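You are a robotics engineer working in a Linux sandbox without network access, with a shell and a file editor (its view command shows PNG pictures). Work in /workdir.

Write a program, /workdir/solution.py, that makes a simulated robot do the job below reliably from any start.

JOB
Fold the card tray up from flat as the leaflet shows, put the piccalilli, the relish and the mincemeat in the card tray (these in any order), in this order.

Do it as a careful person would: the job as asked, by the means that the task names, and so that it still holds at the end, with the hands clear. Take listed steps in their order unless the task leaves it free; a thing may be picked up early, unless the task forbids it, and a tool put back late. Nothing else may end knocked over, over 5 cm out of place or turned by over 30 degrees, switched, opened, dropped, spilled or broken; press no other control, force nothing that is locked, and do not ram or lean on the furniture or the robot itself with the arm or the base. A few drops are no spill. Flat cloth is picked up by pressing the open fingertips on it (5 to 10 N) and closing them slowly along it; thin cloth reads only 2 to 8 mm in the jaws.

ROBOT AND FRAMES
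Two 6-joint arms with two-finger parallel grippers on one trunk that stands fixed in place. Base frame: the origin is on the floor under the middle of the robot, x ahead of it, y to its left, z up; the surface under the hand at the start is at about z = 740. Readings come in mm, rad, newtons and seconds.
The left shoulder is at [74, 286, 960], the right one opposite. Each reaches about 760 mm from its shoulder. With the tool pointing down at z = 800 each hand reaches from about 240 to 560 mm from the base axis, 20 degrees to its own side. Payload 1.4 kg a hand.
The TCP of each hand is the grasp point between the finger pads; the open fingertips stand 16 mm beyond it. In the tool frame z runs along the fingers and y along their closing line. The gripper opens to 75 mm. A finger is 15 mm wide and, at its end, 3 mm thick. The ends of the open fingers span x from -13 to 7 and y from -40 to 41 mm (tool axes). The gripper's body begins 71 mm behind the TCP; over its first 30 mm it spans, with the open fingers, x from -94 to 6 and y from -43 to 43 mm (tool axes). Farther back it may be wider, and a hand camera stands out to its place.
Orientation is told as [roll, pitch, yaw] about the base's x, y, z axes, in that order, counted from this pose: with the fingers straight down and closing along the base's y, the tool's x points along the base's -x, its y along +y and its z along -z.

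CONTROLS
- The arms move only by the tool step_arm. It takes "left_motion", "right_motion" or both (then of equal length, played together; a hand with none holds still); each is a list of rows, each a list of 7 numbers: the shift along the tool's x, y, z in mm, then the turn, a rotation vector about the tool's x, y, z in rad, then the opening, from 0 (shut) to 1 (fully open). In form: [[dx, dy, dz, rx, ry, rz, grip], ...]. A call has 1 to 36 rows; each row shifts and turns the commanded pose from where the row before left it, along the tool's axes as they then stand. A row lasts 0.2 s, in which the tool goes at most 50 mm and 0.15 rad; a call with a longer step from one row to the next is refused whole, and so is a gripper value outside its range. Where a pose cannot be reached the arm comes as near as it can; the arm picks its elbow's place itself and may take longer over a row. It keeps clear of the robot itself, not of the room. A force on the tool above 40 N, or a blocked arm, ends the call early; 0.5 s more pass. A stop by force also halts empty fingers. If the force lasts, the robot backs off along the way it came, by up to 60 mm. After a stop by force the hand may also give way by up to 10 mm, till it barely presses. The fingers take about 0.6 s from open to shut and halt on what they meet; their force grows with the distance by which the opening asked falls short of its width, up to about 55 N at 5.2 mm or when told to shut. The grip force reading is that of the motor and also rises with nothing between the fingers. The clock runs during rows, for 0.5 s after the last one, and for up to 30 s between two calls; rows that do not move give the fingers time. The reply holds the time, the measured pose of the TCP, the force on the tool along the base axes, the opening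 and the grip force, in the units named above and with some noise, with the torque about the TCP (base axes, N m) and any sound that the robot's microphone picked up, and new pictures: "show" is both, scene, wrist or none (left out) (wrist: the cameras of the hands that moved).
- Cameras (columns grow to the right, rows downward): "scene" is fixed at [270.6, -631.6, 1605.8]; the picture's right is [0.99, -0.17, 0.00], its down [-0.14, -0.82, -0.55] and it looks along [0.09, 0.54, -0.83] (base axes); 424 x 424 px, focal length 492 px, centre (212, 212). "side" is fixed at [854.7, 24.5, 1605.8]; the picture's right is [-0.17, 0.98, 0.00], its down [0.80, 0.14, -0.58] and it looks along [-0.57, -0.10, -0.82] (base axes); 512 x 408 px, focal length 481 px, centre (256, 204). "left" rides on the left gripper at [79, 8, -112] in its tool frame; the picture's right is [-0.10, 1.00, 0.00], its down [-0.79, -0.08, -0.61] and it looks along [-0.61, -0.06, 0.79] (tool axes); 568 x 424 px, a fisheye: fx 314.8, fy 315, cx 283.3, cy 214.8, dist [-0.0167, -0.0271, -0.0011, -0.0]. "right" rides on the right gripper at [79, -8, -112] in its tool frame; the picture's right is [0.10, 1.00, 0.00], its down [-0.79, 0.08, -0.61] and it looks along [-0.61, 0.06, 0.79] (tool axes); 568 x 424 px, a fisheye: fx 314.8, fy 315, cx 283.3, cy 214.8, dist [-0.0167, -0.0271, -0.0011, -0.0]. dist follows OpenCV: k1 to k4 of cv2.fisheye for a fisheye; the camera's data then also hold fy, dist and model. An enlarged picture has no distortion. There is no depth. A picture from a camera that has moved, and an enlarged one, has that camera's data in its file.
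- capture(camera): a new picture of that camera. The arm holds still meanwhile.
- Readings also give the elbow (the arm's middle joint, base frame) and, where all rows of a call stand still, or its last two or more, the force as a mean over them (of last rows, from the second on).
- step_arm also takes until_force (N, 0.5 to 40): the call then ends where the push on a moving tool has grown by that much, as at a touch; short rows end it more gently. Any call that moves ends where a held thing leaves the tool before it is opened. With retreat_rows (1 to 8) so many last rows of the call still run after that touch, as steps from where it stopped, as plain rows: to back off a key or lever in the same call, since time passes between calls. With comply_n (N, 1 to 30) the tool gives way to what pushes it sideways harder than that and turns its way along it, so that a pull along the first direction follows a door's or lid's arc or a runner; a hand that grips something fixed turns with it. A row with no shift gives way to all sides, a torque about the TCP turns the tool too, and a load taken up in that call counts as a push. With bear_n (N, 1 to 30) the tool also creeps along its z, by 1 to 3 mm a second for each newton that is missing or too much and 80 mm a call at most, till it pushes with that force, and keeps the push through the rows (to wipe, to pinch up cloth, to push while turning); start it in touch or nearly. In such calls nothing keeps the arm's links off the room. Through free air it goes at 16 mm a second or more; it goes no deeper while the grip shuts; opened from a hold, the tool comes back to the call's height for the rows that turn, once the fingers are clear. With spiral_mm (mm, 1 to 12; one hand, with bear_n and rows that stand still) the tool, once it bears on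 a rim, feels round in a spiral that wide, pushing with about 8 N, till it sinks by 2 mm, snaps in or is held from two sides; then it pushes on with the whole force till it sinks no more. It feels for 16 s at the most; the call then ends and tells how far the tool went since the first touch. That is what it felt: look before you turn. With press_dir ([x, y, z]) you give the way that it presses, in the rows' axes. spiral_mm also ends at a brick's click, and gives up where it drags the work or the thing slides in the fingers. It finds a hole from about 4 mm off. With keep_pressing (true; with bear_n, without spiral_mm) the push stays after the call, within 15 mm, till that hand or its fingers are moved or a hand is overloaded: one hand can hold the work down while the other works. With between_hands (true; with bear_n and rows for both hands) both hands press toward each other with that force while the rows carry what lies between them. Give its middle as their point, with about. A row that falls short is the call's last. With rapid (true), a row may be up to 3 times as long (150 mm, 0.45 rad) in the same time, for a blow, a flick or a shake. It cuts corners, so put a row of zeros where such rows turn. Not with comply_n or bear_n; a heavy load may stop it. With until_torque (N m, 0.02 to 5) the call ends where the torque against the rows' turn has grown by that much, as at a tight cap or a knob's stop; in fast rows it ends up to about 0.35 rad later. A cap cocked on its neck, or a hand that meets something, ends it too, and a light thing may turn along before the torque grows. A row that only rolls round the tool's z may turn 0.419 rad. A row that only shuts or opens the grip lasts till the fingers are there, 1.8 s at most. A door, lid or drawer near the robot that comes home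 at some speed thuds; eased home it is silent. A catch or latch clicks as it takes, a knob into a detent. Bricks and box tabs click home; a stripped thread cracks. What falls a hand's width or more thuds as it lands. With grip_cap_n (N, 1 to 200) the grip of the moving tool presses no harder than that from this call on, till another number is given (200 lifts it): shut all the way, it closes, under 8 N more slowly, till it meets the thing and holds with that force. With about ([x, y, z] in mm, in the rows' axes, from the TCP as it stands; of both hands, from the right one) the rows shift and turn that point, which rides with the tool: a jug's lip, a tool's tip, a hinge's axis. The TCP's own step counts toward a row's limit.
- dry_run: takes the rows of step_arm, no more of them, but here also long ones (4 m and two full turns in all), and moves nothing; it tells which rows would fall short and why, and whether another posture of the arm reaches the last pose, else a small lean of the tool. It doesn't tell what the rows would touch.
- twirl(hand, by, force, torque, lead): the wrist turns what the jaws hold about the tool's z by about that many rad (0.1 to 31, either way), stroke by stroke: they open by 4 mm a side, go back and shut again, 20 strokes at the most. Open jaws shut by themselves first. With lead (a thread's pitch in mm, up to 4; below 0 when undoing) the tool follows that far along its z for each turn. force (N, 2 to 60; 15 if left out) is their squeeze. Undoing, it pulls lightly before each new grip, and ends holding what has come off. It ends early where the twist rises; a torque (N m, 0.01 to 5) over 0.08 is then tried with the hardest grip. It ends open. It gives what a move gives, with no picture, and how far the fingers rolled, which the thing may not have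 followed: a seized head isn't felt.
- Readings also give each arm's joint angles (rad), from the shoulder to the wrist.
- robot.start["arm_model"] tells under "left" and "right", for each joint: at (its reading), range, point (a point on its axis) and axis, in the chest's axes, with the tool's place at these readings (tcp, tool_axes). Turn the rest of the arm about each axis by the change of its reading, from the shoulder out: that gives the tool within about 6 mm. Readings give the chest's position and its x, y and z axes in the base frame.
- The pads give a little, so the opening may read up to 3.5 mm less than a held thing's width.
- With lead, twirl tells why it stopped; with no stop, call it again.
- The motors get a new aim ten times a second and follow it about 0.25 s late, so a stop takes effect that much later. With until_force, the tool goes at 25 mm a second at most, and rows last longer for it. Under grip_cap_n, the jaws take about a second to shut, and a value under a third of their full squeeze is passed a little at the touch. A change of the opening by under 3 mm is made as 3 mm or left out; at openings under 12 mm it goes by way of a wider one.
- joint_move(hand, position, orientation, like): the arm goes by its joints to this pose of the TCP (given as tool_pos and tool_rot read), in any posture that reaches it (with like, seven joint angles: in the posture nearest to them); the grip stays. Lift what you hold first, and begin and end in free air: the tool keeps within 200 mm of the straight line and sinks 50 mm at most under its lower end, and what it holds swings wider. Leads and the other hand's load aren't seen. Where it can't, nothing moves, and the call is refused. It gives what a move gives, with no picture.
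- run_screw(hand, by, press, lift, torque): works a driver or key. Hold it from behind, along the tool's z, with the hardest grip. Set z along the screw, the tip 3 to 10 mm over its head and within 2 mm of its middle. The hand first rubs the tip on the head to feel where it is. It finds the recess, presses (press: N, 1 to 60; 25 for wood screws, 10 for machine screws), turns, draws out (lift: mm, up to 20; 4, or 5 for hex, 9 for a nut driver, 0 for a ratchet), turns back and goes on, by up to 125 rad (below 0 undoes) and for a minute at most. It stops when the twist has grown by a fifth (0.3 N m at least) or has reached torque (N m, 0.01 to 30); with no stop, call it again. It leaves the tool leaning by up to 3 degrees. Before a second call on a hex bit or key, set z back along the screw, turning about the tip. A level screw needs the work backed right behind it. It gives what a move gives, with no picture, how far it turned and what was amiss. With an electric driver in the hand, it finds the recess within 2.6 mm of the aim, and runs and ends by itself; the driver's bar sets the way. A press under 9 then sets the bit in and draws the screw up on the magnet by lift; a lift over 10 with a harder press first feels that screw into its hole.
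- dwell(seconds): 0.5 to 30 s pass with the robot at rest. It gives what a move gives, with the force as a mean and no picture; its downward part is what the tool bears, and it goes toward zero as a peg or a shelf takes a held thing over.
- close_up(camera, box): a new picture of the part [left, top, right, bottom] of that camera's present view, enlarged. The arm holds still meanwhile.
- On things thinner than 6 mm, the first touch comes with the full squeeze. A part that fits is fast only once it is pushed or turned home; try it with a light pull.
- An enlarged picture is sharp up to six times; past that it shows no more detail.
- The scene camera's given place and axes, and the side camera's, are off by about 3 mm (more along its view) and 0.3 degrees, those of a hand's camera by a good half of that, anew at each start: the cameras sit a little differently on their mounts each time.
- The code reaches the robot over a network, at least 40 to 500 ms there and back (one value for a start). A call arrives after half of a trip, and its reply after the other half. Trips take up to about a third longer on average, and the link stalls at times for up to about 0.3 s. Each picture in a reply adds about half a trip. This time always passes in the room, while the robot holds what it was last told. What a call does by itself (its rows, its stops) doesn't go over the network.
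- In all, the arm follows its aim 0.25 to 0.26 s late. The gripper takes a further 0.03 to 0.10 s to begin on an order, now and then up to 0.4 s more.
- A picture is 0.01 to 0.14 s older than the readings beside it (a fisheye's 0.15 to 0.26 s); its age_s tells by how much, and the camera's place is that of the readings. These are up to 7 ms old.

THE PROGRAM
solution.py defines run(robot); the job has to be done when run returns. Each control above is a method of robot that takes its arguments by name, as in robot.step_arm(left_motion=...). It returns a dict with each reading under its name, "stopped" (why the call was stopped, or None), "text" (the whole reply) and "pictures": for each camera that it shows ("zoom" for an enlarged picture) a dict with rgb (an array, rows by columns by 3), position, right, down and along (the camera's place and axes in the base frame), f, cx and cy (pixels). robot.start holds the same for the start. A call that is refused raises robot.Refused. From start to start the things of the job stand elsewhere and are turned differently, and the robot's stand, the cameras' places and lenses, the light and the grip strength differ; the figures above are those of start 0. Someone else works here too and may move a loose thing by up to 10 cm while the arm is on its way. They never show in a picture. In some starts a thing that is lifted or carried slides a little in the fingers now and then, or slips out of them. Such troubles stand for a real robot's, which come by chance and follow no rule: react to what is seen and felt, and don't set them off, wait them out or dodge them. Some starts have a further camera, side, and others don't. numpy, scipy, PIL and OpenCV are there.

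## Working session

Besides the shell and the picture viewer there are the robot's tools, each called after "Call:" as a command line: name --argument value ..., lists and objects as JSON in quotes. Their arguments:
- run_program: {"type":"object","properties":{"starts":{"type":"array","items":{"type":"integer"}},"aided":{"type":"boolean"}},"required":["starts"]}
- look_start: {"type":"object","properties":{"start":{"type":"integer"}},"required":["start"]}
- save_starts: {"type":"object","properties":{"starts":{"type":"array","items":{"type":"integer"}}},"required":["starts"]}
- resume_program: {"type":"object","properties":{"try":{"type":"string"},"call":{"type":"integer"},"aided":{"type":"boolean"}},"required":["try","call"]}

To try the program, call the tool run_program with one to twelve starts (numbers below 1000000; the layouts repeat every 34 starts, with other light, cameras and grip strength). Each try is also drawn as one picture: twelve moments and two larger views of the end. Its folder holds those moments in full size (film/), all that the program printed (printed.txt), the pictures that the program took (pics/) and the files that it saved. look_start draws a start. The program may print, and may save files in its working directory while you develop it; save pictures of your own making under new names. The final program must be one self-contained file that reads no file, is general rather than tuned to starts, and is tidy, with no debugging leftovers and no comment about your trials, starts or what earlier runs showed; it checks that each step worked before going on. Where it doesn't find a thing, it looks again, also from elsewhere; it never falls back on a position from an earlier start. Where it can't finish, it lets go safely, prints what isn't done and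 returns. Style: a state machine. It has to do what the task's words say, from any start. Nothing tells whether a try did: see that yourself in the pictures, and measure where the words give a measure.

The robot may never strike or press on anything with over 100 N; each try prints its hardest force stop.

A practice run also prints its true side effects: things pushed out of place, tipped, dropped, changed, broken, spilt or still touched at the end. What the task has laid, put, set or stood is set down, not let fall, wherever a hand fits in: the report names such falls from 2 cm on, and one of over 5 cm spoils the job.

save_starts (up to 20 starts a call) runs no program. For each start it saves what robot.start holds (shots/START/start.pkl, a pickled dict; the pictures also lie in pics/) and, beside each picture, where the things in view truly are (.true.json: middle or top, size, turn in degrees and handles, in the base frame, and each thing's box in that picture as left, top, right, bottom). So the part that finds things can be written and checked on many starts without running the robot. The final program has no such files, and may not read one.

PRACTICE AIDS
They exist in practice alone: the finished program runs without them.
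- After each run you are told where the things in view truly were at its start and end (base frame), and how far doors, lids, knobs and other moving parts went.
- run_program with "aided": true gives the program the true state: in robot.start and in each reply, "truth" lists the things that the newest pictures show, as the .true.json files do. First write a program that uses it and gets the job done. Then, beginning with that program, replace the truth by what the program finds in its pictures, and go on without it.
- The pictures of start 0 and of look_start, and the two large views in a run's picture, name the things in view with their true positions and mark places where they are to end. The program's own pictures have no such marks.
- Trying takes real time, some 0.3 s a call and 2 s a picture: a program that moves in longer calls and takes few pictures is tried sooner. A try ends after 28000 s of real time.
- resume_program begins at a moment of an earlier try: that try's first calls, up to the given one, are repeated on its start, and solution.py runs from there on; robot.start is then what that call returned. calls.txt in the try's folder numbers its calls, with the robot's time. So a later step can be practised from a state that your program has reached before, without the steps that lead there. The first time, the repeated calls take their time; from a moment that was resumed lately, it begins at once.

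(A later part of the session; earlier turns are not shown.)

Call:
run_program --starts '[8,9,0,12,13,14,15,17]' --aided true

```text
start 8: the program ran to its end; ended at 968 s after 385 calls; force stops 0; side effects: none; picture: runs/095_start8/film.png
truly, at the start (base frame, mm): card tray middle [430.0, -57.0, 741.0], turned 73.0 degrees; piccalilli middle [395.0, 297.0, 775.0], turned -58.0 degrees; card tray inside top [426.0, -56.0, 743.0], turned 73.0 degrees; relish middle [466.0, -304.0, 775.0], turned -100.0 degrees; mincemeat middle [604.0, -58.0, 775.0], turned -163.0 degrees; card tray left wall top middle [382.0, -215.0, 741.0], turned to -0.0 degrees (shut 90.0, open 0.0); card tray left inner wall middle [374.0, -240.0, 741.0], turned to -0.0 degrees (shut 90.0, open 0.0); card tray left back ear middle [315.0, -162.0, 741.0], turned to 0.0 degrees (shut 90.0, open 0.0); card tray left outer wall middle [390.0, -188.0, 741.0], turned to 0.0 degrees (shut 90.0, open 0.0); card tray left front ear middle [467.0, -208.0, 741.0], turned to -0.0 degrees (shut 90.0, open 0.0); card tray back wall middle [353.0, -33.0, 741.0], turned to -0.0 degrees (shut 90.0, open 0.0); card tray right back ear middle [393.0, 95.0, 741.0], turned to -0.0 degrees (shut 90.0, open 0.0); card tray front wall middle [507.0, -80.0, 741.0], turned to -0.0 degrees (shut 90.0, open 0.0); card tray right outer wall middle [470.0, 75.0, 741.0], turned to 0.0 degrees (shut 90.0, open 0.0); card tray right wall top middle [478.0, 101.0, 741.0], turned to -0.0 degrees (shut 90.0, open 0.0); card tray right inner wall middle [485.0, 127.0, 741.0], turned to -0.0 degrees (shut 90.0, open 0.0)
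truly, at the end (base frame, mm): card tray middle [406.0, -23.0, 741.0], turned 79.0 degrees; piccalilli middle [417.0, 38.0, 778.0], turned -112.0 degrees; card tray inside top [402.0, -23.0, 743.0], turned 79.0 degrees; relish middle [398.0, -94.0, 778.0], turned -66.0 degrees; mincemeat middle [410.0, -28.0, 778.0], turned -128.0 degrees; card tray left wall top middle [384.0, -131.0, 790.0], turned to 86.2 degrees (shut 90.0, open 0.0); card tray right wall top middle [427.0, 85.0, 790.0], turned to 87.0 degrees (shut 90.0, open 0.0); card tray left outer wall middle [383.0, -135.0, 766.0], turned to 89.4 degrees (shut 90.0, open 0.0); card tray right outer wall middle [428.0, 88.0, 766.0], turned to 89.4 degrees (shut 90.0, open 0.0); card tray left inner wall middle [384.0, -128.0, 766.0], turned to 92.9 degrees (shut 90.0, open 0.0); card tray left back ear middle [352.0, -125.0, 764.0], turned to 89.5 degrees (shut 90.0, open 0.0); card tray left front ear middle [415.0, -138.0, 764.0], turned to 89.5 degrees (shut 90.0, open 0.0); card tray right inner wall middle [427.0, 81.0, 766.0], turned to 92.2 degrees (shut 90.0, open 0.0); card tray right back ear middle [396.0, 91.0, 764.0], turned to 89.5 degrees (shut 90.0, open 0.0); card tray back wall middle [350.0, -12.0, 766.0], turned to 89.4 degrees (shut 90.0, open 0.0); card tray front wall middle [461.0, -35.0, 766.0], turned to 89.4 degrees (shut 90.0, open 0.0)
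truly, parts that move: card tray left wall top turns from 90 (shut) to 0 (open) degrees: -0 at the start, -2 to 87.8 on the way, 86.2 at the end; card tray left inner wall turns from 90 (shut) to 0 (open) degrees: -0 at the start, -0.2 to 130.9 on the way, 92.9 at the end; card tray left back ear turns from 90 (shut) to 0 (open) degrees: 0 at the start, -9.6 to 164.6 on the way, 89.5 at the end; card tray left outer wall turns from 90 (shut) to 0 (open) degrees: 0 at the start, -0.1 to 90.7 on the way, 89.4 at the end; card tray left front ear turns from 90 (shut) to 0 (open) degrees: -0 at the start, -1.8 to 157.5 on the way, 89.5 at the end; card tray back wall turns from 90 (shut) to 0 (open) degrees: -0 at the start, -0 to 139.1 on the way, 89.4 at the end; card tray right back ear turns from 90 (shut) to 0 (open) degrees: -0 at the start, -9.6 to 162.8 on the way, 89.5 at the end; card tray front wall turns from 90 (shut) to 0 (open) degrees: -0 at the start, -0 to 135.3 on the way, 89.4 at the end

start 9: the program ran to its end; ended at 1213 s after 484 calls; force stops 0; side effects: none; picture: runs/095_start9/film.png
truly, at the start (base frame, mm): card tray middle [369.0, 62.0, 741.0], turned -127.0 degrees; piccalilli middle [257.0, 307.0, 775.0], turned 31.0 degrees; card tray inside top [372.0, 60.0, 743.0], turned -127.0 degrees; relish middle [551.0, -177.0, 775.0], turned -159.0 degrees; mincemeat middle [238.0, -311.0, 775.0], turned 180.0 degrees; card tray front wall middle [305.0, 111.0, 741.0], turned to -0.0 degrees (shut 90.0, open 0.0); card tray right back ear middle [350.0, -93.0, 741.0], turned to -0.0 degrees (shut 90.0, open 0.0); card tray right inner wall middle [253.0, -90.0, 741.0], turned to -0.0 degrees (shut 90.0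, open 0.0); card tray right wall top middle [269.0, -69.0, 741.0], turned to -0.0 degrees (shut 90.0, open 0.0); card tray right outer wall middle [286.0, -47.0, 741.0], turned to 0.0 degrees (shut 90.0, open 0.0); card tray left front ear middle [388.0, 217.0, 741.0], turned to -0.0 degrees (shut 90.0, open 0.0); card tray left outer wall middle [453.0, 171.0, 741.0], turned to 0.0 degrees (shut 90.0, open 0.0); card tray right front ear middle [224.0, 3.0, 741.0], turned to 0.0 degrees (shut 90.0, open 0.0); card tray left wall top middle [469.0, 193.0, 741.0], turned to -0.0 degrees (shut 90.0, open 0.0); card tray back wall middle [433.0, 13.0, 741.0], turned to -0.0 degrees (shut 90.0, open 0.0); card tray left inner wall middle [485.0, 214.0, 741.0], turned to -0.0 degrees (shut 90.0, open 0.0)
truly, at the end (base frame, mm): card tray middle [389.0, -13.0, 741.0], turned -101.0 degrees; piccalilli middle [236.0, 338.0, 775.0], turned 19.0 degrees; card tray inside top [392.0, -13.0, 743.0], turned -101.0 degrees; relish middle [374.0, -72.0, 778.0], turned 160.0 degrees; mincemeat middle [386.0, -13.0, 778.0], turned -146.0 degrees; card tray right wall top middle [368.0, -121.0, 790.0], turned to 86.5 degrees (shut 90.0, open 0.0); card tray left wall top middle [409.0, 96.0, 790.0], turned to 80.1 degrees (shut 90.0, open 0.0); card tray right outer wall middle [367.0, -124.0, 766.0], turned to 89.4 degrees (shut 90.0, open 0.0); card tray right inner wall middle [369.0, -117.0, 766.0], turned to 92.6 degrees (shut 90.0, open 0.0); card tray right back ear middle [400.0, -127.0, 764.0], turned to 89.5 degrees (shut 90.0, open 0.0); card tray right front ear middle [336.0, -115.0, 764.0], turned to 89.5 degrees (shut 90.0, open 0.0); card tray left outer wall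 middle [410.0, 99.0, 766.0], turned to 89.5 degrees (shut 90.0, open 0.0); card tray left inner wall middle [408.0, 92.0, 767.0], turned to 98.9 degrees (shut 90.0, open 0.0); card tray left back ear middle [441.0, 90.0, 764.0], turned to 89.5 degrees (shut 90.0, open 0.0); card tray front wall middle [333.0, -2.0, 766.0], turned to 89.4 degrees (shut 90.0, open 0.0); card tray back wall middle [444.0, -23.0, 766.0], turned to 89.4 degrees (shut 90.0, open 0.0)
truly, parts that move: card tray front wall turns from 90 (shut) to 0 (open) degrees: -0 at the start, -0 to 141.3 on the way, 89.4 at the end; card tray right back ear turns from 90 (shut) to 0 (open) degrees: -0 at the start, -13.1 to 143 on the way, 89.5 at the end; card tray right inner wall turns from 90 (shut) to 0 (open) degrees: -0 at the start, -0 to 133 on the way, 92.6 at the end; card tray right wall top turns from 90 (shut) to 0 (open) degrees: -0 at the start, -0 to 88.1 on the way, 86.5 at the end; card tray right outer wall turns from 90 (shut) to 0 (open) degrees: 0 at the start, -0.5 to 90.7 on the way, 89.4 at the end; card tray left front ear turns from 90 (shut) to 0 (open) degrees: -0 at the start, -14.1 to 165.3 on the way, 89.5 at the end; card tray left outer wall turns from 90 (shut) to 0 (open) degrees: 0 at the start, -0.2 to 91.7 on the way, 89.5 at the end; card tray right front ear turns from 90 (shut) to 0 (open) degrees: 0 at the start, -14.1 to 163.7 on the way, 89.5 at the end

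start 0: the program ran to its end; ended at 921 s after 383 calls; force stops 0; side effects: none; picture: runs/095_start0/film.png
truly, at the start (base frame, mm): card tray middle [395.0, -37.0, 741.0], turned -125.0 degrees; piccalilli middle [326.0, 249.0, 775.0], turned -35.0 degrees; card tray inside top [399.0, -39.0, 743.0], turned -125.0 degrees; relish middle [576.0, -337.0, 775.0], turned -11.0 degrees; mincemeat middle [370.0, -399.0, 775.0], turned 15.0 degrees; card tray front wall middle [329.0, 9.0, 741.0], turned to -0.0 degrees (shut 90.0, open 0.0); card tray right front ear middle [254.0, -102.0, 741.0], turned to 0.0 degrees (shut 90.0, open 0.0); card tray left front ear middle [407.0, 118.0, 741.0], turned to -0.0 degrees (shut 90.0, open 0.0); card tray right outer wall middle [317.0, -150.0, 741.0], turned to 0.0 degrees (shut 90.0, open 0.0); card tray left outer wall middle [474.0, 76.0, 741.0], turned to 0.0 degrees (shut 90.0, open 0.0); card tray right wall top middle [301.0, -173.0, 741.0], turned to -0.0 degrees (shut 90.0, open 0.0); card tray left wall top middle [489.0, 98.0, 741.0], turned to -0.0 degrees (shut 90.0, open 0.0); card tray back wall middle [462.0, -83.0, 741.0], turned to -0.0 degrees (shut 90.0, open 0.0); card tray right inner wall middle [286.0, -195.0, 741.0], turned to -0.0 degrees (shut 90.0, open 0.0); card tray left inner wall middle [505.0, 120.0, 741.0], turned to -0.0 degrees (shut 90.0, open 0.0); card tray right back ear middle [384.0, -193.0, 741.0], turned to -0.0 degrees (shut 90.0, open 0.0)
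truly, at the end (base frame, mm): card tray middle [392.0, -10.0, 741.0], turned -99.0 degrees; piccalilli middle [402.0, 52.0, 778.0], turned -90.0 degrees; card tray inside top [396.0, -11.0, 743.0], turned -99.0 degrees; relish middle [382.0, -69.0, 778.0], turned -35.0 degrees; mincemeat middle [393.0, -9.0, 778.0], turned 51.0 degrees; card tray right wall top middle [374.0, -119.0, 790.0], turned to 86.9 degrees (shut 90.0, open 0.0); card tray left wall top middle [409.0, 99.0, 790.0], turned to 87.5 degrees (shut 90.0, open 0.0); card tray right outer wall middle [373.0, -122.0, 766.0], turned to 89.4 degrees (shut 90.0, open 0.0); card tray right inner wall middle [374.0, -115.0, 766.0], turned to 92.2 degrees (shut 90.0, open 0.0); card tray right front ear middle [342.0, -113.0, 764.0], turned to 89.5 degrees (shut 90.0, open 0.0); card tray right back ear middle [406.0, -124.0, 764.0], turned to 89.5 degrees (shut 90.0, open 0.0); card tray left outer wall middle [410.0, 102.0, 766.0], turned to 89.4 degrees (shut 90.0, open 0.0); card tray left inner wall middle [409.0, 95.0, 766.0], turned to 91.6 degrees (shut 90.0, open 0.0); card tray left back ear middle [441.0, 93.0, 764.0], turned to 89.5 degrees (shut 90.0, open 0.0); card tray left front ear middle [378.0, 104.0, 764.0], turned to 89.5 degrees (shut 90.0, open 0.0); card tray front wall middle [336.0, -1.0, 766.0], turned to 89.4 degrees (shut 90.0, open 0.0)
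truly, parts that move: card tray front wall turns from 90 (shut) to 0 (open) degrees: -0 at the start, -0 to 140.4 on the way, 89.4 at the end; card tray right front ear turns from 90 (shut) to 0 (open) degrees: 0 at the start, -12.3 to 164.2 on the way, 89.5 at the end; card tray left front ear turns from 90 (shut) to 0 (open) degrees: -0 at the start, -12.3 to 163.6 on the way, 89.5 at the end; card tray right outer wall turns from 90 (shut) to 0 (open) degrees: 0 at the start, -0.2 to 90.7 on the way, 89.4 at the end; card tray left outer wall turns from 90 (shut) to 0 (open) degrees: 0 at the start, -0.3 to 90.9 on the way, 89.4 at the end; card tray right wall top turns from 90 (shut) to 0 (open) degrees: -0 at the start, -2.1 to 88.5 on the way, 86.9 at the end; card tray left wall top turns from 90 (shut) to 0 (open) degrees: -0 at the start, -0.4 to 89.1 on the way, 87.5 at the end; card tray back wall turns from 90 (shut) to 0 (open) degrees: -0 at the start, -0 to 138.9 on the way, 89.4 at the end

start 12: the program ran to its end; ended at 1052 s after 382 calls; force stops 0; side effects: none; picture: runs/095_start12/film.png
truly, at the start (base frame, mm): card tray middle [378.0, -101.0, 741.0], turned 103.0 degrees; piccalilli middle [501.0, 297.0, 775.0], turned 171.0 degrees; card tray inside top [374.0, -102.0, 743.0], turned 103.0 degrees; relish middle [516.0, -432.0, 775.0], turned 14.0 degrees; mincemeat middle [557.0, -246.0, 775.0], turned 87.0 degrees; card tray right back ear middle [270.0, 11.0, 741.0], turned to -0.0 degrees (shut 90.0, open 0.0); card tray right outer wall middle [346.0, 33.0, 741.0], turned to 0.0 degrees (shut 90.0, open 0.0); card tray right wall top middle [340.0, 59.0, 741.0], turned to -0.0 degrees (shut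 90.0, open 0.0); card tray right inner wall middle [334.0, 85.0, 741.0], turned to -0.0 degrees (shut 90.0, open 0.0); card tray left back ear middle [332.0, -250.0, 741.0], turned to 0.0 degrees (shut 90.0, open 0.0); card tray left outer wall middle [410.0, -235.0, 741.0], turned to 0.0 degrees (shut 90.0, open 0.0); card tray left wall top middle [416.0, -262.0, 741.0], turned to -0.0 degrees (shut 90.0, open 0.0); card tray back wall middle [300.0, -120.0, 741.0], turned to -0.0 degrees (shut 90.0, open 0.0); card tray left inner wall middle [422.0, -288.0, 741.0], turned to -0.0 degrees (shut 90.0, open 0.0); card tray right front ear middle [424.0, 48.0, 741.0], turned to 0.0 degrees (shut 90.0, open 0.0); card tray left front ear middle [486.0, -214.0, 741.0], turned to -0.0 degrees (shut 90.0, open 0.0)
truly, at the end (base frame, mm): card tray middle [380.0, -13.0, 741.0], turned 83.0 degrees; piccalilli middle [388.0, 49.0, 778.0], turned 147.0 degrees; card tray inside top [376.0, -13.0, 743.0], turned 83.0 degrees; relish middle [383.0, -13.0, 778.0], turned 37.0 degrees; mincemeat middle [372.0, -73.0, 778.0], turned 37.0 degrees; card tray left wall top middle [366.0, -123.0, 790.0], turned to 86.9 degrees (shut 90.0, open 0.0); card tray right wall top middle [394.0, 96.0, 790.0], turned to 87.6 degrees (shut 90.0, open 0.0); card tray left outer wall middle [366.0, -126.0, 766.0], turned to 89.4 degrees (shut 90.0, open 0.0); card tray left back ear middle [334.0, -119.0, 764.0], turned to 89.5 degrees (shut 90.0, open 0.0); card tray left inner wall middle [367.0, -119.0, 766.0], turned to 92.2 degrees (shut 90.0, open 0.0); card tray left front ear middle [398.0, -127.0, 764.0], turned to 89.5 degrees (shut 90.0, open 0.0); card tray right outer wall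 middle [395.0, 99.0, 766.0], turned to 89.4 degrees (shut 90.0, open 0.0); card tray right front ear middle [426.0, 92.0, 764.0], turned to 89.5 degrees (shut 90.0, open 0.0); card tray right inner wall middle [394.0, 92.0, 766.0], turned to 91.6 degrees (shut 90.0, open 0.0); card tray right back ear middle [362.0, 100.0, 764.0], turned to 89.5 degrees (shut 90.0, open 0.0); card tray back wall middle [324.0, -6.0, 766.0], turned to 89.4 degrees (shut 90.0, open 0.0)
truly, parts that move: card tray right back ear turns from 90 (shut) to 0 (open) degrees: -0 at the start, -12.5 to 163.4 on the way, 89.5 at the end; card tray right outer wall turns from 90 (shut) to 0 (open) degrees: 0 at the start, -0.4 to 90.8 on the way, 89.4 at the end; card tray right wall top turns from 90 (shut) to 0 (open) degrees: -0 at the start, -0.8 to 89.2 on the way, 87.6 at the end; card tray right inner wall turns from 90 (shut) to 0 (open) degrees: -0 at the start, -0 to 124.8 on the way, 91.6 at the end; card tray left back ear turns from 90 (shut) to 0 (open) degrees: 0 at the start, -12.5 to 164.4 on the way, 89.5 at the end; card tray left outer wall turns from 90 (shut) to 0 (open) degrees: 0 at the start, 0 to 90.7 on the way, 89.4 at the end; card tray left wall top turns from 90 (shut) to 0 (open) degrees: -0 at the start, -1.6 to 88.6 on the way, 86.9 at the end; card tray back wall turns from 90 (shut) to 0 (open) degrees: -0 at the start, -0 to 140.5 on the way, 89.4 at the end

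start 13: the program ran to its end; ended at 1100 s after 409 calls; force stops 0; side effects: none; picture: runs/095_start13/film.png
truly, at the start (base frame, mm): card tray middle [489.0, 95.0, 741.0], turned 69.0 degrees; piccalilli middle [385.0, 507.0, 775.0], turned 175.0 degrees; card tray inside top [485.0, 96.0, 743.0], turned 69.0 degrees; relish middle [442.0, -268.0, 775.0], turned 84.0 degrees; mincemeat middle [499.0, -165.0, 775.0], turned 111.0 degrees; card tray left inner wall middle [420.0, -84.0, 741.0], turned to -0.0 degrees (shut 90.0, open 0.0); card tray left back ear middle [367.0, -2.0, 741.0], turned to 0.0 degrees (shut 90.0, open 0.0); card tray left wall top middle [430.0, -59.0, 741.0], turned to -0.0 degrees (shut 90.0, open 0.0); card tray left outer wall middle [439.0, -33.0, 741.0], turned to 0.0 degrees (shut 90.0, open 0.0); card tray left front ear middle [514.0, -59.0, 741.0], turned to -0.0 degrees (shut 90.0, open 0.0); card tray right back ear middle [463.0, 249.0, 741.0], turned to -0.0 degrees (shut 90.0, open 0.0); card tray back wall middle [414.0, 124.0, 741.0], turned to -0.0 degrees (shut 90.0, open 0.0); card tray right outer wall middle [538.0, 223.0, 741.0], turned to 0.0 degrees (shut 90.0, open 0.0); card tray right wall top middle [548.0, 249.0, 741.0], turned to -0.0 degrees (shut 90.0, open 0.0); card tray right inner wall middle [558.0, 274.0, 741.0], turned to -0.0 degrees (shut 90.0, open 0.0); card tray front wall middle [564.0, 66.0, 741.0], turned to -0.0 degrees (shut 90.0, open 0.0)
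truly, at the end (base frame, mm): card tray middle [394.0, 28.0, 741.0], turned 81.0 degrees; piccalilli middle [400.0, 86.0, 778.0], turned 124.0 degrees; card tray inside top [390.0, 29.0, 743.0], turned 81.0 degrees; relish middle [396.0, 28.0, 778.0], turned -30.0 degrees; mincemeat middle [386.0, -32.0, 778.0], turned 131.0 degrees; card tray left wall top middle [377.0, -81.0, 790.0], turned to 87.1 degrees (shut 90.0, open 0.0); card tray right wall top middle [411.0, 137.0, 790.0], turned to 87.0 degrees (shut 90.0, open 0.0); card tray right outer wall middle [411.0, 141.0, 766.0], turned to 89.4 degrees (shut 90.0, open 0.0); card tray left outer wall middle [377.0, -84.0, 766.0], turned to 89.4 degrees (shut 90.0, open 0.0); card tray right inner wall middle [410.0, 134.0, 766.0], turned to 92.1 degrees (shut 90.0, open 0.0); card tray left inner wall middle [378.0, -77.0, 766.0], turned to 92.0 degrees (shut 90.0, open 0.0); card tray left back ear middle [346.0, -76.0, 764.0], turned to 89.5 degrees (shut 90.0, open 0.0); card tray right front ear middle [443.0, 132.0, 764.0], turned to 89.5 degrees (shut 90.0, open 0.0); card tray right back ear middle [379.0, 142.0, 764.0], turned to 89.5 degrees (shut 90.0, open 0.0); card tray left front ear middle [409.0, -85.0, 764.0], turned to 89.5 degrees (shut 90.0, open 0.0); card tray back wall middle [338.0, 37.0, 766.0], turned to 89.4 degrees (shut 90.0, open 0.0)
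truly, parts that move: card tray left inner wall turns from 90 (shut) to 0 (open) degrees: -0 at the start, -0 to 133.4 on the way, 92 at the end; card tray left back ear turns from 90 (shut) to 0 (open) degrees: 0 at the start, -14 to 163.7 on the way, 89.5 at the end; card tray left wall top turns from 90 (shut) to 0 (open) degrees: -0 at the start, -0.8 to 88.6 on the way, 87.1 at the end; card tray left outer wall turns from 90 (shut) to 0 (open) degrees: 0 at the start, -0.5 to 90.7 on the way, 89.4 at the end; card tray left front ear turns from 90 (shut) to 0 (open) degrees: -0 at the start, -8 to 146.3 on the way, 89.5 at the end; card tray right back ear turns from 90 (shut) to 0 (open) degrees: -0 at the start, -14 to 164.2 on the way, 89.5 at the end; card tray back wall turns from 90 (shut) to 0 (open) degrees: -0 at the start, -0 to 141.2 on the way, 89.4 at the end; card tray right outer wall turns from 90 (shut) to 0 (open) degrees: 0 at the start, -0.5 to 91.2 on the way, 89.4 at the end

start 14: the program ran to its end; ended at 902 s after 366 calls; force stops 0; side effects: none; picture: runs/095_start14/film.png
truly, at the start (base frame, mm): card tray middle [495.0, 14.0, 741.0], turned 88.0 degrees; piccalilli middle [547.0, 377.0, 775.0], turned -165.0 degrees; card tray inside top [491.0, 14.0, 743.0], turned 88.0 degrees; relish middle [422.0, -319.0, 775.0], turned 86.0 degrees; mincemeat middle [342.0, -86.0, 775.0], turned -172.0 degrees; card tray left back ear middle [412.0, -118.0, 741.0], turned to 0.0 degrees (shut 90.0, open 0.0); card tray right back ear middle [420.0, 151.0, 741.0], turned to -0.0 degrees (shut 90.0, open 0.0); card tray back wall middle [415.0, 17.0, 741.0], turned to -0.0 degrees (shut 90.0, open 0.0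); card tray left outer wall middle [491.0, -123.0, 741.0], turned to 0.0 degrees (shut 90.0, open 0.0); card tray left wall top middle [490.0, -151.0, 741.0], turned to -0.0 degrees (shut 90.0, open 0.0); card tray left inner wall middle [489.0, -177.0, 741.0], turned to -0.0 degrees (shut 90.0, open 0.0); card tray right outer wall middle [500.0, 152.0, 741.0], turned to 0.0 degrees (shut 90.0, open 0.0); card tray right wall top middle [500.0, 179.0, 741.0], turned to -0.0 degrees (shut 90.0, open 0.0); card tray right inner wall middle [501.0, 206.0, 741.0], turned to -0.0 degrees (shut 90.0, open 0.0); card tray left front ear middle [570.0, -123.0, 741.0], turned to -0.0 degrees (shut 90.0, open 0.0); card tray right front ear middle [579.0, 146.0, 741.0], turned to 0.0 degrees (shut 90.0, open 0.0)
truly, at the end (base frame, mm): card tray middle [389.0, -11.0, 741.0], turned 80.0 degrees; piccalilli middle [400.0, 49.0, 778.0], turned 169.0 degrees; card tray inside top [385.0, -10.0, 743.0], turned 80.0 degrees; relish middle [390.0, -12.0, 778.0], turned 106.0 degrees; mincemeat middle [377.0, -71.0, 778.0], turned -138.0 degrees; card tray left wall top middle [369.0, -120.0, 790.0], turned to 86.8 degrees (shut 90.0, open 0.0); card tray right wall top middle [408.0, 97.0, 790.0], turned to 87.1 degrees (shut 90.0, open 0.0); card tray left outer wall middle [369.0, -123.0, 766.0], turned to 89.4 degrees (shut 90.0, open 0.0); card tray left inner wall middle [370.0, -116.0, 766.0], turned to 92.4 degrees (shut 90.0, open 0.0); card tray left front ear middle [401.0, -125.0, 764.0], turned to 89.5 degrees (shut 90.0, open 0.0); card tray left back ear middle [338.0, -114.0, 764.0], turned to 89.5 degrees (shut 90.0, open 0.0); card tray right outer wall middle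 [408.0, 101.0, 766.0], turned to 89.4 degrees (shut 90.0, open 0.0); card tray right front ear middle [440.0, 92.0, 764.0], turned to 89.5 degrees (shut 90.0, open 0.0); card tray right inner wall middle [407.0, 94.0, 766.0], turned to 92.1 degrees (shut 90.0, open 0.0); card tray right back ear middle [376.0, 103.0, 764.0], turned to 89.5 degrees (shut 90.0, open 0.0); card tray front wall middle [444.0, -21.0, 766.0], turned to 89.4 degrees (shut 90.0, open 0.0)
truly, parts that move: card tray left back ear turns from 90 (shut) to 0 (open) degrees: 0 at the start, -14.2 to 165 on the way, 89.5 at the end; card tray right back ear turns from 90 (shut) to 0 (open) degrees: -0 at the start, -14.2 to 166.4 on the way, 89.5 at the end; card tray back wall turns from 90 (shut) to 0 (open) degrees: -0 at the start, -0 to 141.3 on the way, 89.4 at the end; card tray left outer wall turns from 90 (shut) to 0 (open) degrees: 0 at the start, -0.4 to 90.7 on the way, 89.4 at the end; card tray left wall top turns from 90 (shut) to 0 (open) degrees: -0 at the start, -0.1 to 88.4 on the way, 86.8 at the end; card tray left inner wall turns from 90 (shut) to 0 (open) degrees: -0 at the start, -0 to 133 on the way, 92.4 at the end; card tray right outer wall turns from 90 (shut) to 0 (open) degrees: 0 at the start, -0.5 to 90.6 on the way, 89.4 at the end; card tray right wall top turns from 90 (shut) to 0 (open) degrees: -0 at the start, -0.1 to 88.6 on the way, 87.1 at the end

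start 15: the program ran to its end; ended at 1029 s after 389 calls; force stops 0; side effects: mincemeat was let fall 3 cm into its place; picture: runs/095_start15/film.png
truly, at the start (base frame, mm): card tray middle [364.0, 186.0, 741.0], turned -56.0 degrees; piccalilli middle [487.0, 487.0, 775.0], turned 115.0 degrees; card tray inside top [368.0, 188.0, 743.0], turned -56.0 degrees; relish middle [367.0, -184.0, 775.0], turned 120.0 degrees; mincemeat middle [515.0, -238.0, 775.0], turned 128.0 degrees; card tray right front ear middle [373.0, 30.0, 741.0], turned to 0.0 degrees (shut 90.0, open 0.0); card tray left outer wall middle [288.0, 300.0, 741.0], turned to 0.0 degrees (shut 90.0, open 0.0); card tray left wall top middle [273.0, 323.0, 741.0], turned to -0.0 degrees (shut 90.0, open 0.0); card tray left front ear middle [224.0, 254.0, 741.0], turned to -0.0 degrees (shut 90.0, open 0.0); card tray left inner wall middle [258.0, 345.0, 741.0], turned to -0.0 degrees (shut 90.0, open 0.0); card tray left back ear middle [356.0, 341.0, 741.0], turned to 0.0 degrees (shut 90.0, open 0.0); card tray front wall middle [297.0, 141.0, 741.0], turned to -0.0 degrees (shut 90.0, open 0.0); card tray back wall middle [432.0, 230.0, 741.0], turned to -0.0 degrees (shut 90.0, open 0.0); card tray right wall top middle [456.0, 48.0, 741.0], turned to -0.0 degrees (shut 90.0, open 0.0); card tray right outer wall middle [441.0, 71.0, 741.0], turned to 0.0 degrees (shut 90.0, open 0.0); card tray right inner wall middle [471.0, 26.0, 741.0], turned to -0.0 degrees (shut 90.0, open 0.0)
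truly, at the end (base frame, mm): card tray middle [372.0, -14.0, 741.0], turned -101.0 degrees; piccalilli middle [386.0, 50.0, 778.0], turned 59.0 degrees; card tray inside top [376.0, -14.0, 743.0], turned -101.0 degrees; relish middle [359.0, -74.0, 778.0], turned 64.0 degrees; mincemeat middle [374.0, -21.0, 778.0], turned -168.0 degrees; card tray right wall top middle [351.0, -122.0, 790.0], turned to 86.9 degrees (shut 90.0, open 0.0); card tray left wall top middle [393.0, 95.0, 790.0], turned to 87.0 degrees (shut 90.0, open 0.0); card tray right outer wall middle [350.0, -125.0, 766.0], turned to 89.4 degrees (shut 90.0, open 0.0); card tray right inner wall middle [351.0, -118.0, 766.0], turned to 92.2 degrees (shut 90.0, open 0.0); card tray right back ear middle [382.0, -128.0, 764.0], turned to 89.5 degrees (shut 90.0, open 0.0); card tray right front ear middle [319.0, -116.0, 764.0], turned to 89.5 degrees (shut 90.0, open 0.0); card tray left outer wall middle [393.0, 98.0, 766.0], turned to 89.4 degrees (shut 90.0, open 0.0); leaflet middle [642.0, 208.0, 873.0], turned -84.0 degrees; card tray left inner wall middle [392.0, 91.0, 766.0], turned to 92.2 degrees (shut 90.0, open 0.0); card tray left back ear middle [424.0, 88.0, 764.0], turned to 89.5 degrees (shut 90.0, open 0.0); card tray left front ear middle [361.0, 101.0, 764.0], turned to 89.5 degrees (shut 90.0, open 0.0)
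truly, parts that move: card tray right front ear turns from 90 (shut) to 0 (open) degrees: 0 at the start, -10 to 164.1 on the way, 89.5 at the end; card tray left outer wall turns from 90 (shut) to 0 (open) degrees: 0 at the start, -0.4 to 90.7 on the way, 89.4 at the end; card tray left wall top turns from 90 (shut) to 0 (open) degrees: -0 at the start, -0 to 88.5 on the way, 87 at the end; card tray left front ear turns from 90 (shut) to 0 (open) degrees: -0 at the start, -10 to 164.1 on the way, 89.5 at the end; card tray left inner wall turns from 90 (shut) to 0 (open) degrees: -0 at the start, -0 to 124.1 on the way, 92.2 at the end; card tray left back ear turns from 90 (shut) to 0 (open) degrees: 0 at the start, -13.2 to 144.1 on the way, 89.5 at the end; card tray front wall turns from 90 (shut) to 0 (open) degrees: -0 at the start, -0 to 139.3 on the way, 89.4 at the end; card tray back wall turns from 90 (shut) to 0 (open) degrees: -0 at the start, -0 to 140.8 on the way, 89.4 at the end

start 17: the program ran to its end; ended at 912 s after 378 calls; force stops 0; side effects: none; picture: runs/095_start17/film.png
truly, at the start (base frame, mm): card tray middle [482.0, 108.0, 741.0], turned -123.0 degrees; piccalilli middle [419.0, 367.0, 775.0], turned -138.0 degrees; card tray inside top [485.0, 106.0, 743.0], turned -123.0 degrees; relish middle [641.0, -281.0, 775.0], turned 169.0 degrees; mincemeat middle [575.0, -166.0, 775.0], turned 29.0 degrees; card tray right inner wall middle [376.0, -52.0, 741.0], turned to -0.0 degrees (shut 90.0, open 0.0); card tray right wall top middle [391.0, -29.0, 741.0], turned to -0.0 degrees (shut 90.0, open 0.0); card tray right outer wall middle [406.0, -7.0, 741.0], turned to 0.0 degrees (shut 90.0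, open 0.0); card tray right front ear middle [341.0, 40.0, 741.0], turned to 0.0 degrees (shut 90.0, open 0.0); card tray right back ear middle [474.0, -48.0, 741.0], turned to -0.0 degrees (shut 90.0, open 0.0); card tray front wall middle [414.0, 153.0, 741.0], turned to -0.0 degrees (shut 90.0, open 0.0); card tray left front ear middle [490.0, 264.0, 741.0], turned to -0.0 degrees (shut 90.0, open 0.0); card tray left outer wall middle [557.0, 223.0, 741.0], turned to 0.0 degrees (shut 90.0, open 0.0); card tray back wall middle [549.0, 64.0, 741.0], turned to -0.0 degrees (shut 90.0, open 0.0); card tray left wall top middle [572.0, 246.0, 741.0], turned to -0.0 degrees (shut 90.0, open 0.0); card tray left inner wall middle [587.0, 268.0, 741.0], turned to -0.0 degrees (shut 90.0, open 0.0)
truly, at the end (base frame, mm): card tray middle [401.0, -15.0, 741.0], turned -99.0 degrees; piccalilli middle [410.0, 47.0, 778.0], turned 168.0 degrees; relish middle [405.0, -16.0, 778.0], turned 174.0 degrees; mincemeat middle [392.0, -82.0, 778.0], turned 65.0 degrees; card tray left wall top middle [419.0, 94.0, 789.0], turned to 89.3 degrees (shut 90.0, open 0.0); card tray right wall top middle [383.0, -123.0, 790.0], turned to 86.5 degrees (shut 90.0, open 0.0); card tray left outer wall middle [419.0, 98.0, 766.0], turned to 89.4 degrees (shut 90.0, open 0.0); card tray right outer wall middle [382.0, -127.0, 766.0], turned to 89.4 degrees (shut 90.0, open 0.0); card tray left back ear middle [451.0, 89.0, 764.0], turned to 89.5 degrees (shut 90.0, open 0.0); card tray left inner wall middle [418.0, 90.0, 766.0], turned to 89.9 degrees (shut 90.0, open 0.0); card tray left front ear middle [387.0, 99.0, 764.0], turned to 89.5 degrees (shut 90.0, open 0.0); card tray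 right inner wall middle [383.0, -119.0, 766.0], turned to 92.6 degrees (shut 90.0, open 0.0); card tray right front ear middle [351.0, -118.0, 764.0], turned to 89.5 degrees (shut 90.0, open 0.0); card tray right back ear middle [415.0, -128.0, 764.0], turned to 89.5 degrees (shut 90.0, open 0.0); card tray back wall middle [457.0, -24.0, 766.0], turned to 89.4 degrees (shut 90.0, open 0.0); card tray front wall middle [345.0, -5.0, 766.0], turned to 89.4 degrees (shut 90.0, open 0.0)
truly, parts that move: card tray right inner wall turns from 90 (shut) to 0 (open) degrees: -0 at the start, -0 to 132.7 on the way, 92.6 at the end; card tray right wall top turns from 90 (shut) to 0 (open) degrees: -0 at the start, -0.1 to 88.1 on the way, 86.5 at the end; card tray right outer wall turns from 90 (shut) to 0 (open) degrees: 0 at the start, -0.5 to 90.7 on the way, 89.4 at the end; card tray right front ear turns from 90 (shut) to 0 (open) degrees: 0 at the start, -19.2 to 163.9 on the way, 89.5 at the end; card tray right back ear turns from 90 (shut) to 0 (open) degrees: -0 at the start, -17.6 to 151.7 on the way, 89.5 at the end; card tray front wall turns from 90 (shut) to 0 (open) degrees: -0 at the start, -0 to 142.9 on the way, 89.4 at the end; card tray left front ear turns from 90 (shut) to 0 (open) degrees: -0 at the start, -19.2 to 163.5 on the way, 89.5 at the end; card tray left outer wall turns from 90 (shut) to 0 (open) degrees: 0 at the start, -0.4 to 90.6 on the way, 89.4 at the end
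```

```bash
cd /workdir; python3 tmp/sum.py 095; cat tmp/brief.sh; grep -n "" runs/095_start9/log.txt | sed -n '1,12p;/press_end -1/,$p' | cut -c1-230
```

```text
== start0 survey park2 park1 drag drag tune flaps raise- pw-(1/84) raise+ pw+(83/83) ears(W83/84 E81/90/83/90) lift+ roll+(89/82/97)~~** pe+(89/88/92) lift- roll-(90/79/100)** pe-(89/87/92) load0 load1 load2 finish <Done: > <end #383 t921 clicks 0>
== start12 survey park1 park0 drag drag tune flaps raise- pw-(1/84) raise+ pw+(83/83) ears(W83/84 E80/89/86/89) lift+ roll+(89/86/93)~** pe+(89/88/92) lift- roll-(90/80/99)~** pe-(89/87/92) load1 load0 load2 finish <Done: > <end #382 t1052 clicks 0>
== start13 survey park1 park0 drag tune pry+ cr+ drag pry- cr- raise- pw-(1/84) raise+ pw+(82/84) ears(W82/84 E81/92/82/88) lift+ roll+(89/82/97)~** pe+(89/87/92) lift- roll-(90/81/98)** pe-(89/87/92) load1 seek load1 load0 load2 finish <Done: > <end #409 t1100 clicks 0>
== start14 survey park0 park2 drag tune flaps raise- pw-(1/84) raise+ pw+(83/84) ears(W83/84 E83/89/82/88) lift+ roll+(89/85/94)~~** pe+(89/87/92) lift- roll-(90/79/100)** pe-(89/87/92) load0 load1 load2 finish <Done: > <end #366 t902 clicks 0>
== start15 survey park1 park0 drag drag tune flaps raise- pw-(1/83) raise+ pw+(84/82) ears(W84/83 E81/90/83/89) lift+ roll+(89/84/95)~** pe+(89/87/92) lift- roll-(90/81/98)** pe-(89/87/92) load1 load0 load2 finish <Done: > <end #389 t1029 clicks 0>
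== start17 survey park1 drag drag tune flaps raise- pw-(1/85) raise+ pw+(85/84) ears(W84/85 E78/90/85/88) lift+ roll+(90/79/100)** pe+(89/89/90) lift- roll-(90/82/98)** pe-(89/86/93) load2 load0 park0 load0 load1 finish <Done: > <end #378 t912 clicks 0>
== start8 survey park1 park0 park2 drag tune flaps raise- pw-(1/83) raise+ pw+(80/82) ears(W80/83 E81/91/88/87) lift+ roll+(90/71/108) pe+(89/87/92)** lift- roll-(90/81/98)** pe-(89/86/93) load1 load0 load2 finish <Done: > <end #385 t968 clicks 0>
== start9 survey park0 park1 drag drag tune pry+ flaps raise- pw-(1/84) raise+ pw+(84/84) ears(W84/84 E84/90/81/90) lift+ roll+(90/80/99)** pe+(90/80/99) lift- roll-(90/79/100)** pe-(89/86/93) load2 load1 @382 load0 <load: the hand did not get the jar> recover seek @416 load2 <load: the hand did not get the jar> recover seek @450 load2 <load: the hand did not get the jar> recover seek @484 load2 <Not done: 1 of the jars are not in the tray> <end #484 t1212 clicks 0>
#!/bin/bash
# brief.sh run [width] [from-regex] : one line per step
for d in /workdir/runs/$1*; do echo "== $(basename $d)"; grep -v '^   #[0-9]* [lr] \[' $d/log.txt | grep -v '^        ' | sed 's/ | err.*tilt/ t/; s/the commanded pose is now.*//; s/(the readings.*//; s/ t[0-9]* / /; s/step_arm stopped in//; s/-0 /0 /g; s/row [0-9]* (\(.\)[a-z]* hand): the held thing left the tool;/\1-slack/; s/step_arm *heard://' | awk '/^@/{printf "\n%s",$0;next}{printf " %s",$0}' | sed 's/   */ /g; s/ true / /; s/ t 0//; s/ E 0 0 0 0//; s/ L 0 0 0 R 0 0 0//; s/ L 0 [0-2] 5[1-4] R 0 [0-2] 5[1-4]//' | sed -n "/${3:-@}/,\$p" | cut -c1-${2:-170}; echo; done
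1:@0 t0 survey
2:   blank 370,60,-37.4 W 0 home (392, -10, -11) jars [[257,305],[239,-315],[553,-178]] true 257,307,0 551,-177,0 238,-311,0
3:@17 t21 park 0
4:@27 t54 park 1
5:   true 369,62,-37.0 W -0 -0 E 0 -0 -0 0 L 0 -0 -0 R 0 -0 -0 | err [ 0.5 -1.9 -0.5] {} 0.95 tilt 0
6:@43 t86 drag
7:   true 385,2,-19.0 W 0 0 E 0 0 0 0 L 0 -0 -0 R 0 -0 -0 | err [ 1.  -1.8 -0.2] {} 0.95 tilt 0
8:@56 t117 drag
9:   true 394,-8,-12.0 W 0 0 E 0 0 0 0 L 0 -0 -0 R -0 0 -0 | err [ 0.6 -1.7  0.1] {3: -2, 10: -14, 11: 18} 0.96 tilt 0
10:@69 t148 tune
11:   true 394,-8,-12.0 W 0 0 E 0 0 0 0 L 0 -0 -0 R -0 0 -0 | err [ 0.9 -1.7  0.1] {10: -22, 11: 24} 0.95 tilt 0
12:   res 2.4 12 lift [-0.   1.1]
51:@334 t925 press_end -1
52:   true 389,-13,-11.0 W 89 89 E 90 90 90 90 L 90 80 99 R 89 86 93 | err [-0.8 -1.1  0.1] {10: 9, 11: -10} 0.91 tilt 0
53:@345 t949 load 2
54:   true 389,-13,-11.0 W 89 89 E 90 90 90 90 L 90 80 99 R 89 86 93 | err [-0.6 -2.4  0.2] {10: 9, 11: -10} 0.94 tilt 0
55:   true 389,-13,-11.0 W 89 89 E 90 90 90 90 L 90 80 99 R 89 86 93 | err [-0.4 -1.6  0.1] {10: 9, 11: -10} 0.78 tilt 0
56:   jars [[270,435],[240,-405],[373,-75]] true 272,434,0 374,-72,3 239,-402,0
57:@363 t985 load 1
58:   true 389,-13,-11.0 W 89 89 E 90 90 90 90 L 90 80 99 R 89 86 93 | err [-1.3 -2.9  0.1] {10: 9, 11: -10} 0.90 tilt 0
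59:   true 389,-13,-11.0 W 89 89 E 90 90 90 90 L 90 80 99 R 89 86 93 | err [-0.7 -1.3  0.1] {10: 9, 11: -10} 0.70 tilt 0
60:   jars [[270,435],[386,-16],[373,-76]] true 272,434,0 374,-72,3 386,-13,3
61:@382 t1026 load 0
62:load: the hand did not get the jar
63:@386 t1038 recover
64:   true 389,-13,-11.0 W 89 89 E 90 90 90 90 L 90 80 99 R 89 86 93 | err [-1.  -1.   0.1] {10: 9, 11: -10} 0.70 tilt 0
65:   jars [[272,436],[386,-15],[373,-75]] true 237,339,0 374,-72,3 386,-13,3
66:@395 t1053 seek_jars
67:   jars [[390,-14],[376,-73],[238,338]] true 237,339,0 374,-72,3 386,-13,3
68:   true 389,-13,-11.0 W 89 89 E 90 90 90 90 L 90 80 99 R 89 86 93 | err [-1.2 -1.5  0.1] {10: 9, 11: -10} 0.70 tilt 0
69:   jars [[385,-16],[373,-76],[238,338]] true 237,339,0 374,-72,3 386,-13,3
70:@416 t1088 load 2
71:load: the hand did not get the jar
72:@420 t1100 recover
73:   true 389,-13,-11.0 W 89 89 E 90 90 90 90 L 90 80 99 R 89 86 93 | err [-1.  -1.   0.1] {10: 9, 11: -10} 0.70 tilt 0
74:   jars [[386,-15],[373,-75],[237,339]] true 236,338,0 374,-72,3 386,-13,3
75:@429 t1115 seek_jars
76:   jars [[390,-14],[377,-73],[237,337]] true 236,338,0 374,-72,3 386,-13,3
77:   true 389,-13,-11.0 W 89 89 E 90 90 90 90 L 90 80 99 R 89 86 93 | err [-1.4 -1.3  0.1] {10: 9, 11: -10} 0.69 tilt 0
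78:   jars [[385,-15],[373,-75],[237,337]] true 236,338,0 374,-72,3 386,-13,3
79:@450 t1150 load 2
80:load: the hand did not get the jar
81:@454 t1162 recover
82:   true 389,-13,-11.0 W 89 89 E 90 90 90 90 L 90 80 99 R 89 86 93 | err [-0.8 -1.4  0.1] {10: 9, 11: -10} 0.69 tilt 0
83:   jars [[386,-15],[373,-75],[236,339]] true 236,338,0 374,-72,3 386,-13,3
84:@463 t1177 seek_jars
85:   jars [[390,-14],[376,-72],[236,338]] true 236,338,0 374,-72,3 386,-13,3
86:   true 389,-13,-11.0 W 89 89 E 90 90 90 90 L 90 80 99 R 89 86 93 | err [-1.  -1.3  0.2] {10: 9, 11: -10} 0.70 tilt 0
87:   jars [[386,-16],[373,-76],[236,338]] true 236,338,0 374,-72,3 386,-13,3
88:@484 t1212 load 2
89:Not done: 1 of the jars are not in the tray
90:end #484 t1212 clicks 0
```

```bash
cd /workdir; sed -n '/press_end -1/,$p' runs/095_start15/log.txt | cut -c1-230; cat src/20_arm.py
```

```text
@327 t894 press_end -1
   true 372,-14,-11.0 W 89 89 E 90 90 90 90 L 89 87 92 R 89 87 92 | err [ 0.6 -3.4 -0.6] {} 0.92 tilt 0
@338 t918 load 1
   true 372,-14,-11.0 W 89 89 E 90 90 90 90 L 89 87 92 R 89 87 92 | err [ 0.4 -6.2 -0.4] {} 0.96 tilt 0
   true 372,-14,-11.0 W 89 89 E 90 90 90 90 L 89 87 92 R 89 87 92 | err [ 0.7 -3.9 -0.7] {} 0.78 tilt 0
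   jars [[510,-450],[359,-81],[492,486]] true 487,487,0 359,-74,3 512,-444,0
@356 t954 load 0
   true 372,-14,-11.0 W 89 89 E 90 90 90 90 L 89 87 92 R 89 87 92 | err [ 1.9 -3.7 -0.4] {} 0.91 tilt 0
   true 372,-14,-11.0 W 89 89 E 90 90 90 90 L 89 87 92 R 89 87 92 | err [ 0.7 -3.5 -0.6] {} 0.69 tilt 0
   jars [[376,-26],[360,-80],[492,486]] true 487,487,0 359,-74,3 374,-21,3
@370 t987 load 2
   true 372,-14,-11.0 W 89 89 E 90 90 90 90 L 89 87 92 R 89 87 92 | err [ 2.3 -2.  -0.8] {} 0.73 tilt 0
   true 372,-14,-11.0 W 89 89 E 90 90 90 90 L 89 87 92 R 89 87 92 | err [ 0.5 -3.3 -0.6] {} 0.57 tilt 0
   jars [[376,-26],[359,-80],[388,47]] true 386,50,3 359,-74,3 374,-21,3
@388 t1026 finish
Done: the tray is folded and holds the three jars.
end #389 t1029 clicks 0
# -------------------------------------------------------------------------- arms

DOWN = np.diag([-1.0, 1.0, -1.0])       # fingers down, closing along y, camera toward the robot
TIP = vec(0, 0, 16)                     # between the fingertips, in the tool frame
FULL = 75.0                             # widest opening
JOINT_LOW = vec(-2.58, -1.536, 0.035, -1.536, -1.536, -2.059)
JOINT_HIGH = vec(2.58, 2.059, 3.054, 1.536, 1.536, 2.059)
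UPPER_ARM, FOREARM, WRIST, HAND = 264.0, vec(-60, 0, 245), 74.0, vec(44, 0, 166.3)
SERVO_STIFFNESS = vec(300, 380, 330, 10, 11, 8) * 1e3         # N mm / rad, seen by the motors
LINK_STIFFNESS = vec(1200, 1200, 1200, 100, 100, 100) * 1e3   # N mm / rad, not seen by them
JOINT_FRICTION = vec(1.5, 2, 1.5, 0.15, 0.15, 0.1) * 1e3      # N mm
FRICTION_WAYS = np.array(list(itertools.product(SIGNS, repeat=6)))
PLATFORM_FRONT, PLATFORM_TOP = 161.0, 870.0                   # the arms keep out of this block

# Capsules round the arm: link, one end, other end, radius.
CAPSULES = np.array([
    [0, 0, 0, 0, 3, -3, 264, 48], [1, -42, 5, -30, -72, -2, 9, 86],
    [1, -63, -4, 59, -43, 2, 244, 29], [1, -67, -1, 244, -58, 2, 258, 46],
    [2, -73, 1, 51, -75, 1, 81, 30], [2, 0, 3, 1, -40, -14, 59, 16],
    [3, -53, 13, -202, -41, -6, -140, 26], [3, -99, -40, -81, -89, 45, -71, 11],
    [3, -18, -45, -79, -15, 49, -86, 10], [3, -100, 0, -56, -2, 7, 3, 9],
    [3, -16, -10, -48, 16, 6, -1, 8], [3, 10, 1, -112, 92, 2, -123, 10]], float)

# Balls round the hand: x, y, z, radius.  A finger's y counts from its pad.
FINGER_BALLS = np.array([
    [1, 3, 12, 5], [1, 4, -8, 6], [-1, 8, -30, 9], [-4, 12, -52, 13], [-14, 3, -3, 5],
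    [-28, 3, -16, 5], [-42, 4, -28, 6], [-62, 5, -44, 7], [-85, 6, -58, 8]], float)
BODY_BALLS = np.array([
    [-20, 30, -92, 24], [-20, -30, -92, 24], [-72, 30, -92, 24], [-72, -30, -92, 24],
    [-44, 0, -150, 40], [35, 0, -125, 14], [84, 0, -122, 22]], float)


def across(sign):
    """Fingers down and closing along x, with the camera toward that hand's own side."""
    return rot_z(-90 * sign) @ DOWN


def links(q, sign):
    """Origin and axes of the upper arm, the forearm, the wrist and the tool."""
    q = np.degrees(q)
    swing = rot_z(q[0])
    upper, fore, wrist = (swing @ rot_y(a) for a in np.cumsum(q[1:4]))
    tool = wrist @ rot_x(q[4]) @ rot_z(q[5])
    shoulder = vec(60, 300 * sign, 960) + 20 * swing[:, 0]
    elbow = shoulder + UPPER_ARM * upper[:, 2]
    pitch = elbow + fore @ FOREARM
    tcp = pitch + WRIST * wrist[:, 2] + tool @ HAND
    return (shoulder, upper), (elbow, fore), (pitch, wrist), (tcp, tool)


def forward(q, sign):
    return links(q, sign)[3]


def inverse(position, axes, sign):
    """Joint angles for a pose of the tool, and the mm of reach that are left there."""
    w = position - axes @ HAND - vec(60, 300 * sign, 960)
    swing = np.arctan2(w[1], w[0])
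    m = rot_z(-np.degrees(swing)) @ axes
    pitch = np.arctan2(m[0, 2], m[2, 2]) % (2 * np.pi)
    out = np.hypot(w[0], w[1]) - 20 - WRIST * np.sin(pitch)
    up = w[2] - WRIST * np.cos(pitch)
    span, fore, crook = np.hypot(out, up), norm(FOREARM), np.arctan2(-FOREARM[0], FOREARM[2])
    elbow = np.arccos(np.clip((span**2 - UPPER_ARM**2 - fore**2) / (2 * UPPER_ARM * fore), -1, 1))
    lift = np.arctan2(out, up) - np.arctan2(fore * np.sin(elbow), UPPER_ARM + fore * np.cos(elbow))
    q = vec(swing, lift, elbow + crook, pitch - lift - elbow - crook,
            np.arcsin(np.clip(-m[1, 2], -1, 1)), np.arctan2(m[1, 0], m[1, 1]))
    return q, UPPER_ARM + fore - span


def jacobian(q, sign):
    (shoulder, upper), (elbow, _), (pitch, wrist), (tcp, tool) = links(q, sign)
    yaw = pitch + WRIST * wrist[:, 2]
    points = np.array([vec(60, 300 * sign, 0), shoulder, elbow, pitch, yaw, yaw])
    axes = np.array([vec(0, 0, 1), upper[:, 1], upper[:, 1], upper[:, 1], wrist[:, 0], tool[:, 2]])
    return np.vstack([np.cross(axes, tcp - points).T, axes.T])


def loudest_reading(q, sign, force):
    """The most that the joints' friction can make of a force in the reading; it grows as an arm stretches."""
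    per_torque = np.linalg.pinv(jacobian(q, sign).T)[:3]
    return norm(force + (FRICTION_WAYS * JOINT_FRICTION) @ per_torque.T).max()


def capsule_ends(q, sign):
    frames = links(q, sign)
    origins = np.array([frames[int(k)][0] for k in CAPSULES[:, 0]])
    axes = np.array([frames[int(k)][1] for k in CAPSULES[:, 0]])
    return [origins + np.einsum("cij,cj->ci", axes, CAPSULES[:, k:k + 3]) for k in (1, 4)]


def gap_between_arms(q_left, q_right):
    (a0, a1), (b0, b1) = capsule_ends(q_left, 1), capsule_ends(q_right, -1)
    gaps = segment_gaps(a0[:, None], a1[:, None], b0[None], b1[None])
    return (gaps - CAPSULES[:, 7][:, None] - CAPSULES[:, 7][None]).min()


def gap_to_platform(q, sign):
    a, b = (ends[3:] for ends in capsule_ends(q, sign))
    p = a + (b - a) * np.linspace(0, 1, 6)[:, None, None]
    gaps = np.hypot(np.maximum(p[..., 0] - PLATFORM_FRONT + 25, 0),
                    np.maximum(p[..., 2] - PLATFORM_TOP + 25, 0))
    return (gaps - CAPSULES[3:, 7] - 25).min()


def hand_balls(position, axes, opening):
    """Centres and radii of the balls round a hand whose TCP is at `position`."""
    finger = FINGER_BALLS + vec(0, opening / 2, 0, 0)
    balls = np.vstack([finger, finger * vec(1, -1, 1, 1), BODY_BALLS])
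    return position + balls[:, :3] @ axes.T, balls[:, 3]


def wrist_balls(position, axes, sign):
    """Centres and radii of the balls round the wrist's housings."""
    ends = capsule_ends(inverse(position, axes, sign)[0], sign)
    return np.vstack([end[3:6] for end in ends]), np.tile(CAPSULES[3:6, 7], 2)


def read_pose(reply, sign):
    hand = HANDS[sign]
    turn = Rotation.from_euler("xyz", reply[hand + "_tool_rot"]).as_matrix()
    return vec(*reply[hand + "_tool_pos"]), turn @ DOWN


@dataclass
class Calibration:
    """How an arm truly differs from its readings."""
    sign: int
    values: np.ndarray = field(default_factory=lambda: np.zeros(15))
    tip_lift: float = 0.0

    # Likely size of the values: joint zeros, shift of the base, shift and turn of the camera.
    SPREAD = vec(.015, .02, .02, .08, .04, .03, 20, 10, 10, 2, 2, 3, .004, .004, .004)

    def true_pose(self, q):
        position, axes = forward(q + self.values[:6], self.sign)
        return position + self.values[6:9] + vec(0, 0, self.tip_lift), axes

    def joints(self, position, axes):
        """The joint readings at a true pose, and the mm of reach that are left."""
        q, spare = inverse(position - self.values[6:9] - vec(0, 0, self.tip_lift), axes, self.sign)
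        return q - self.values[:6], spare

    def camera(self, q):
        """Place of the hand's camera, and its right, down and along as columns."""
        position, axes = self.true_pose(q)
        s = self.sign
        mount = Rotation.from_matrix([[-0.0975 * s, -0.7867, -0.6096],
                                      [0.9952, -0.077 * s, -0.0597 * s],
                                      [0, -0.6125, 0.7904]]).as_matrix()
        place = position - vec(0, 0, self.tip_lift) + axes @ (vec(79, 8 * s, -112) + self.values[9:12])
        return place, axes @ from_rotvec(self.values[12:15]) @ mount
```

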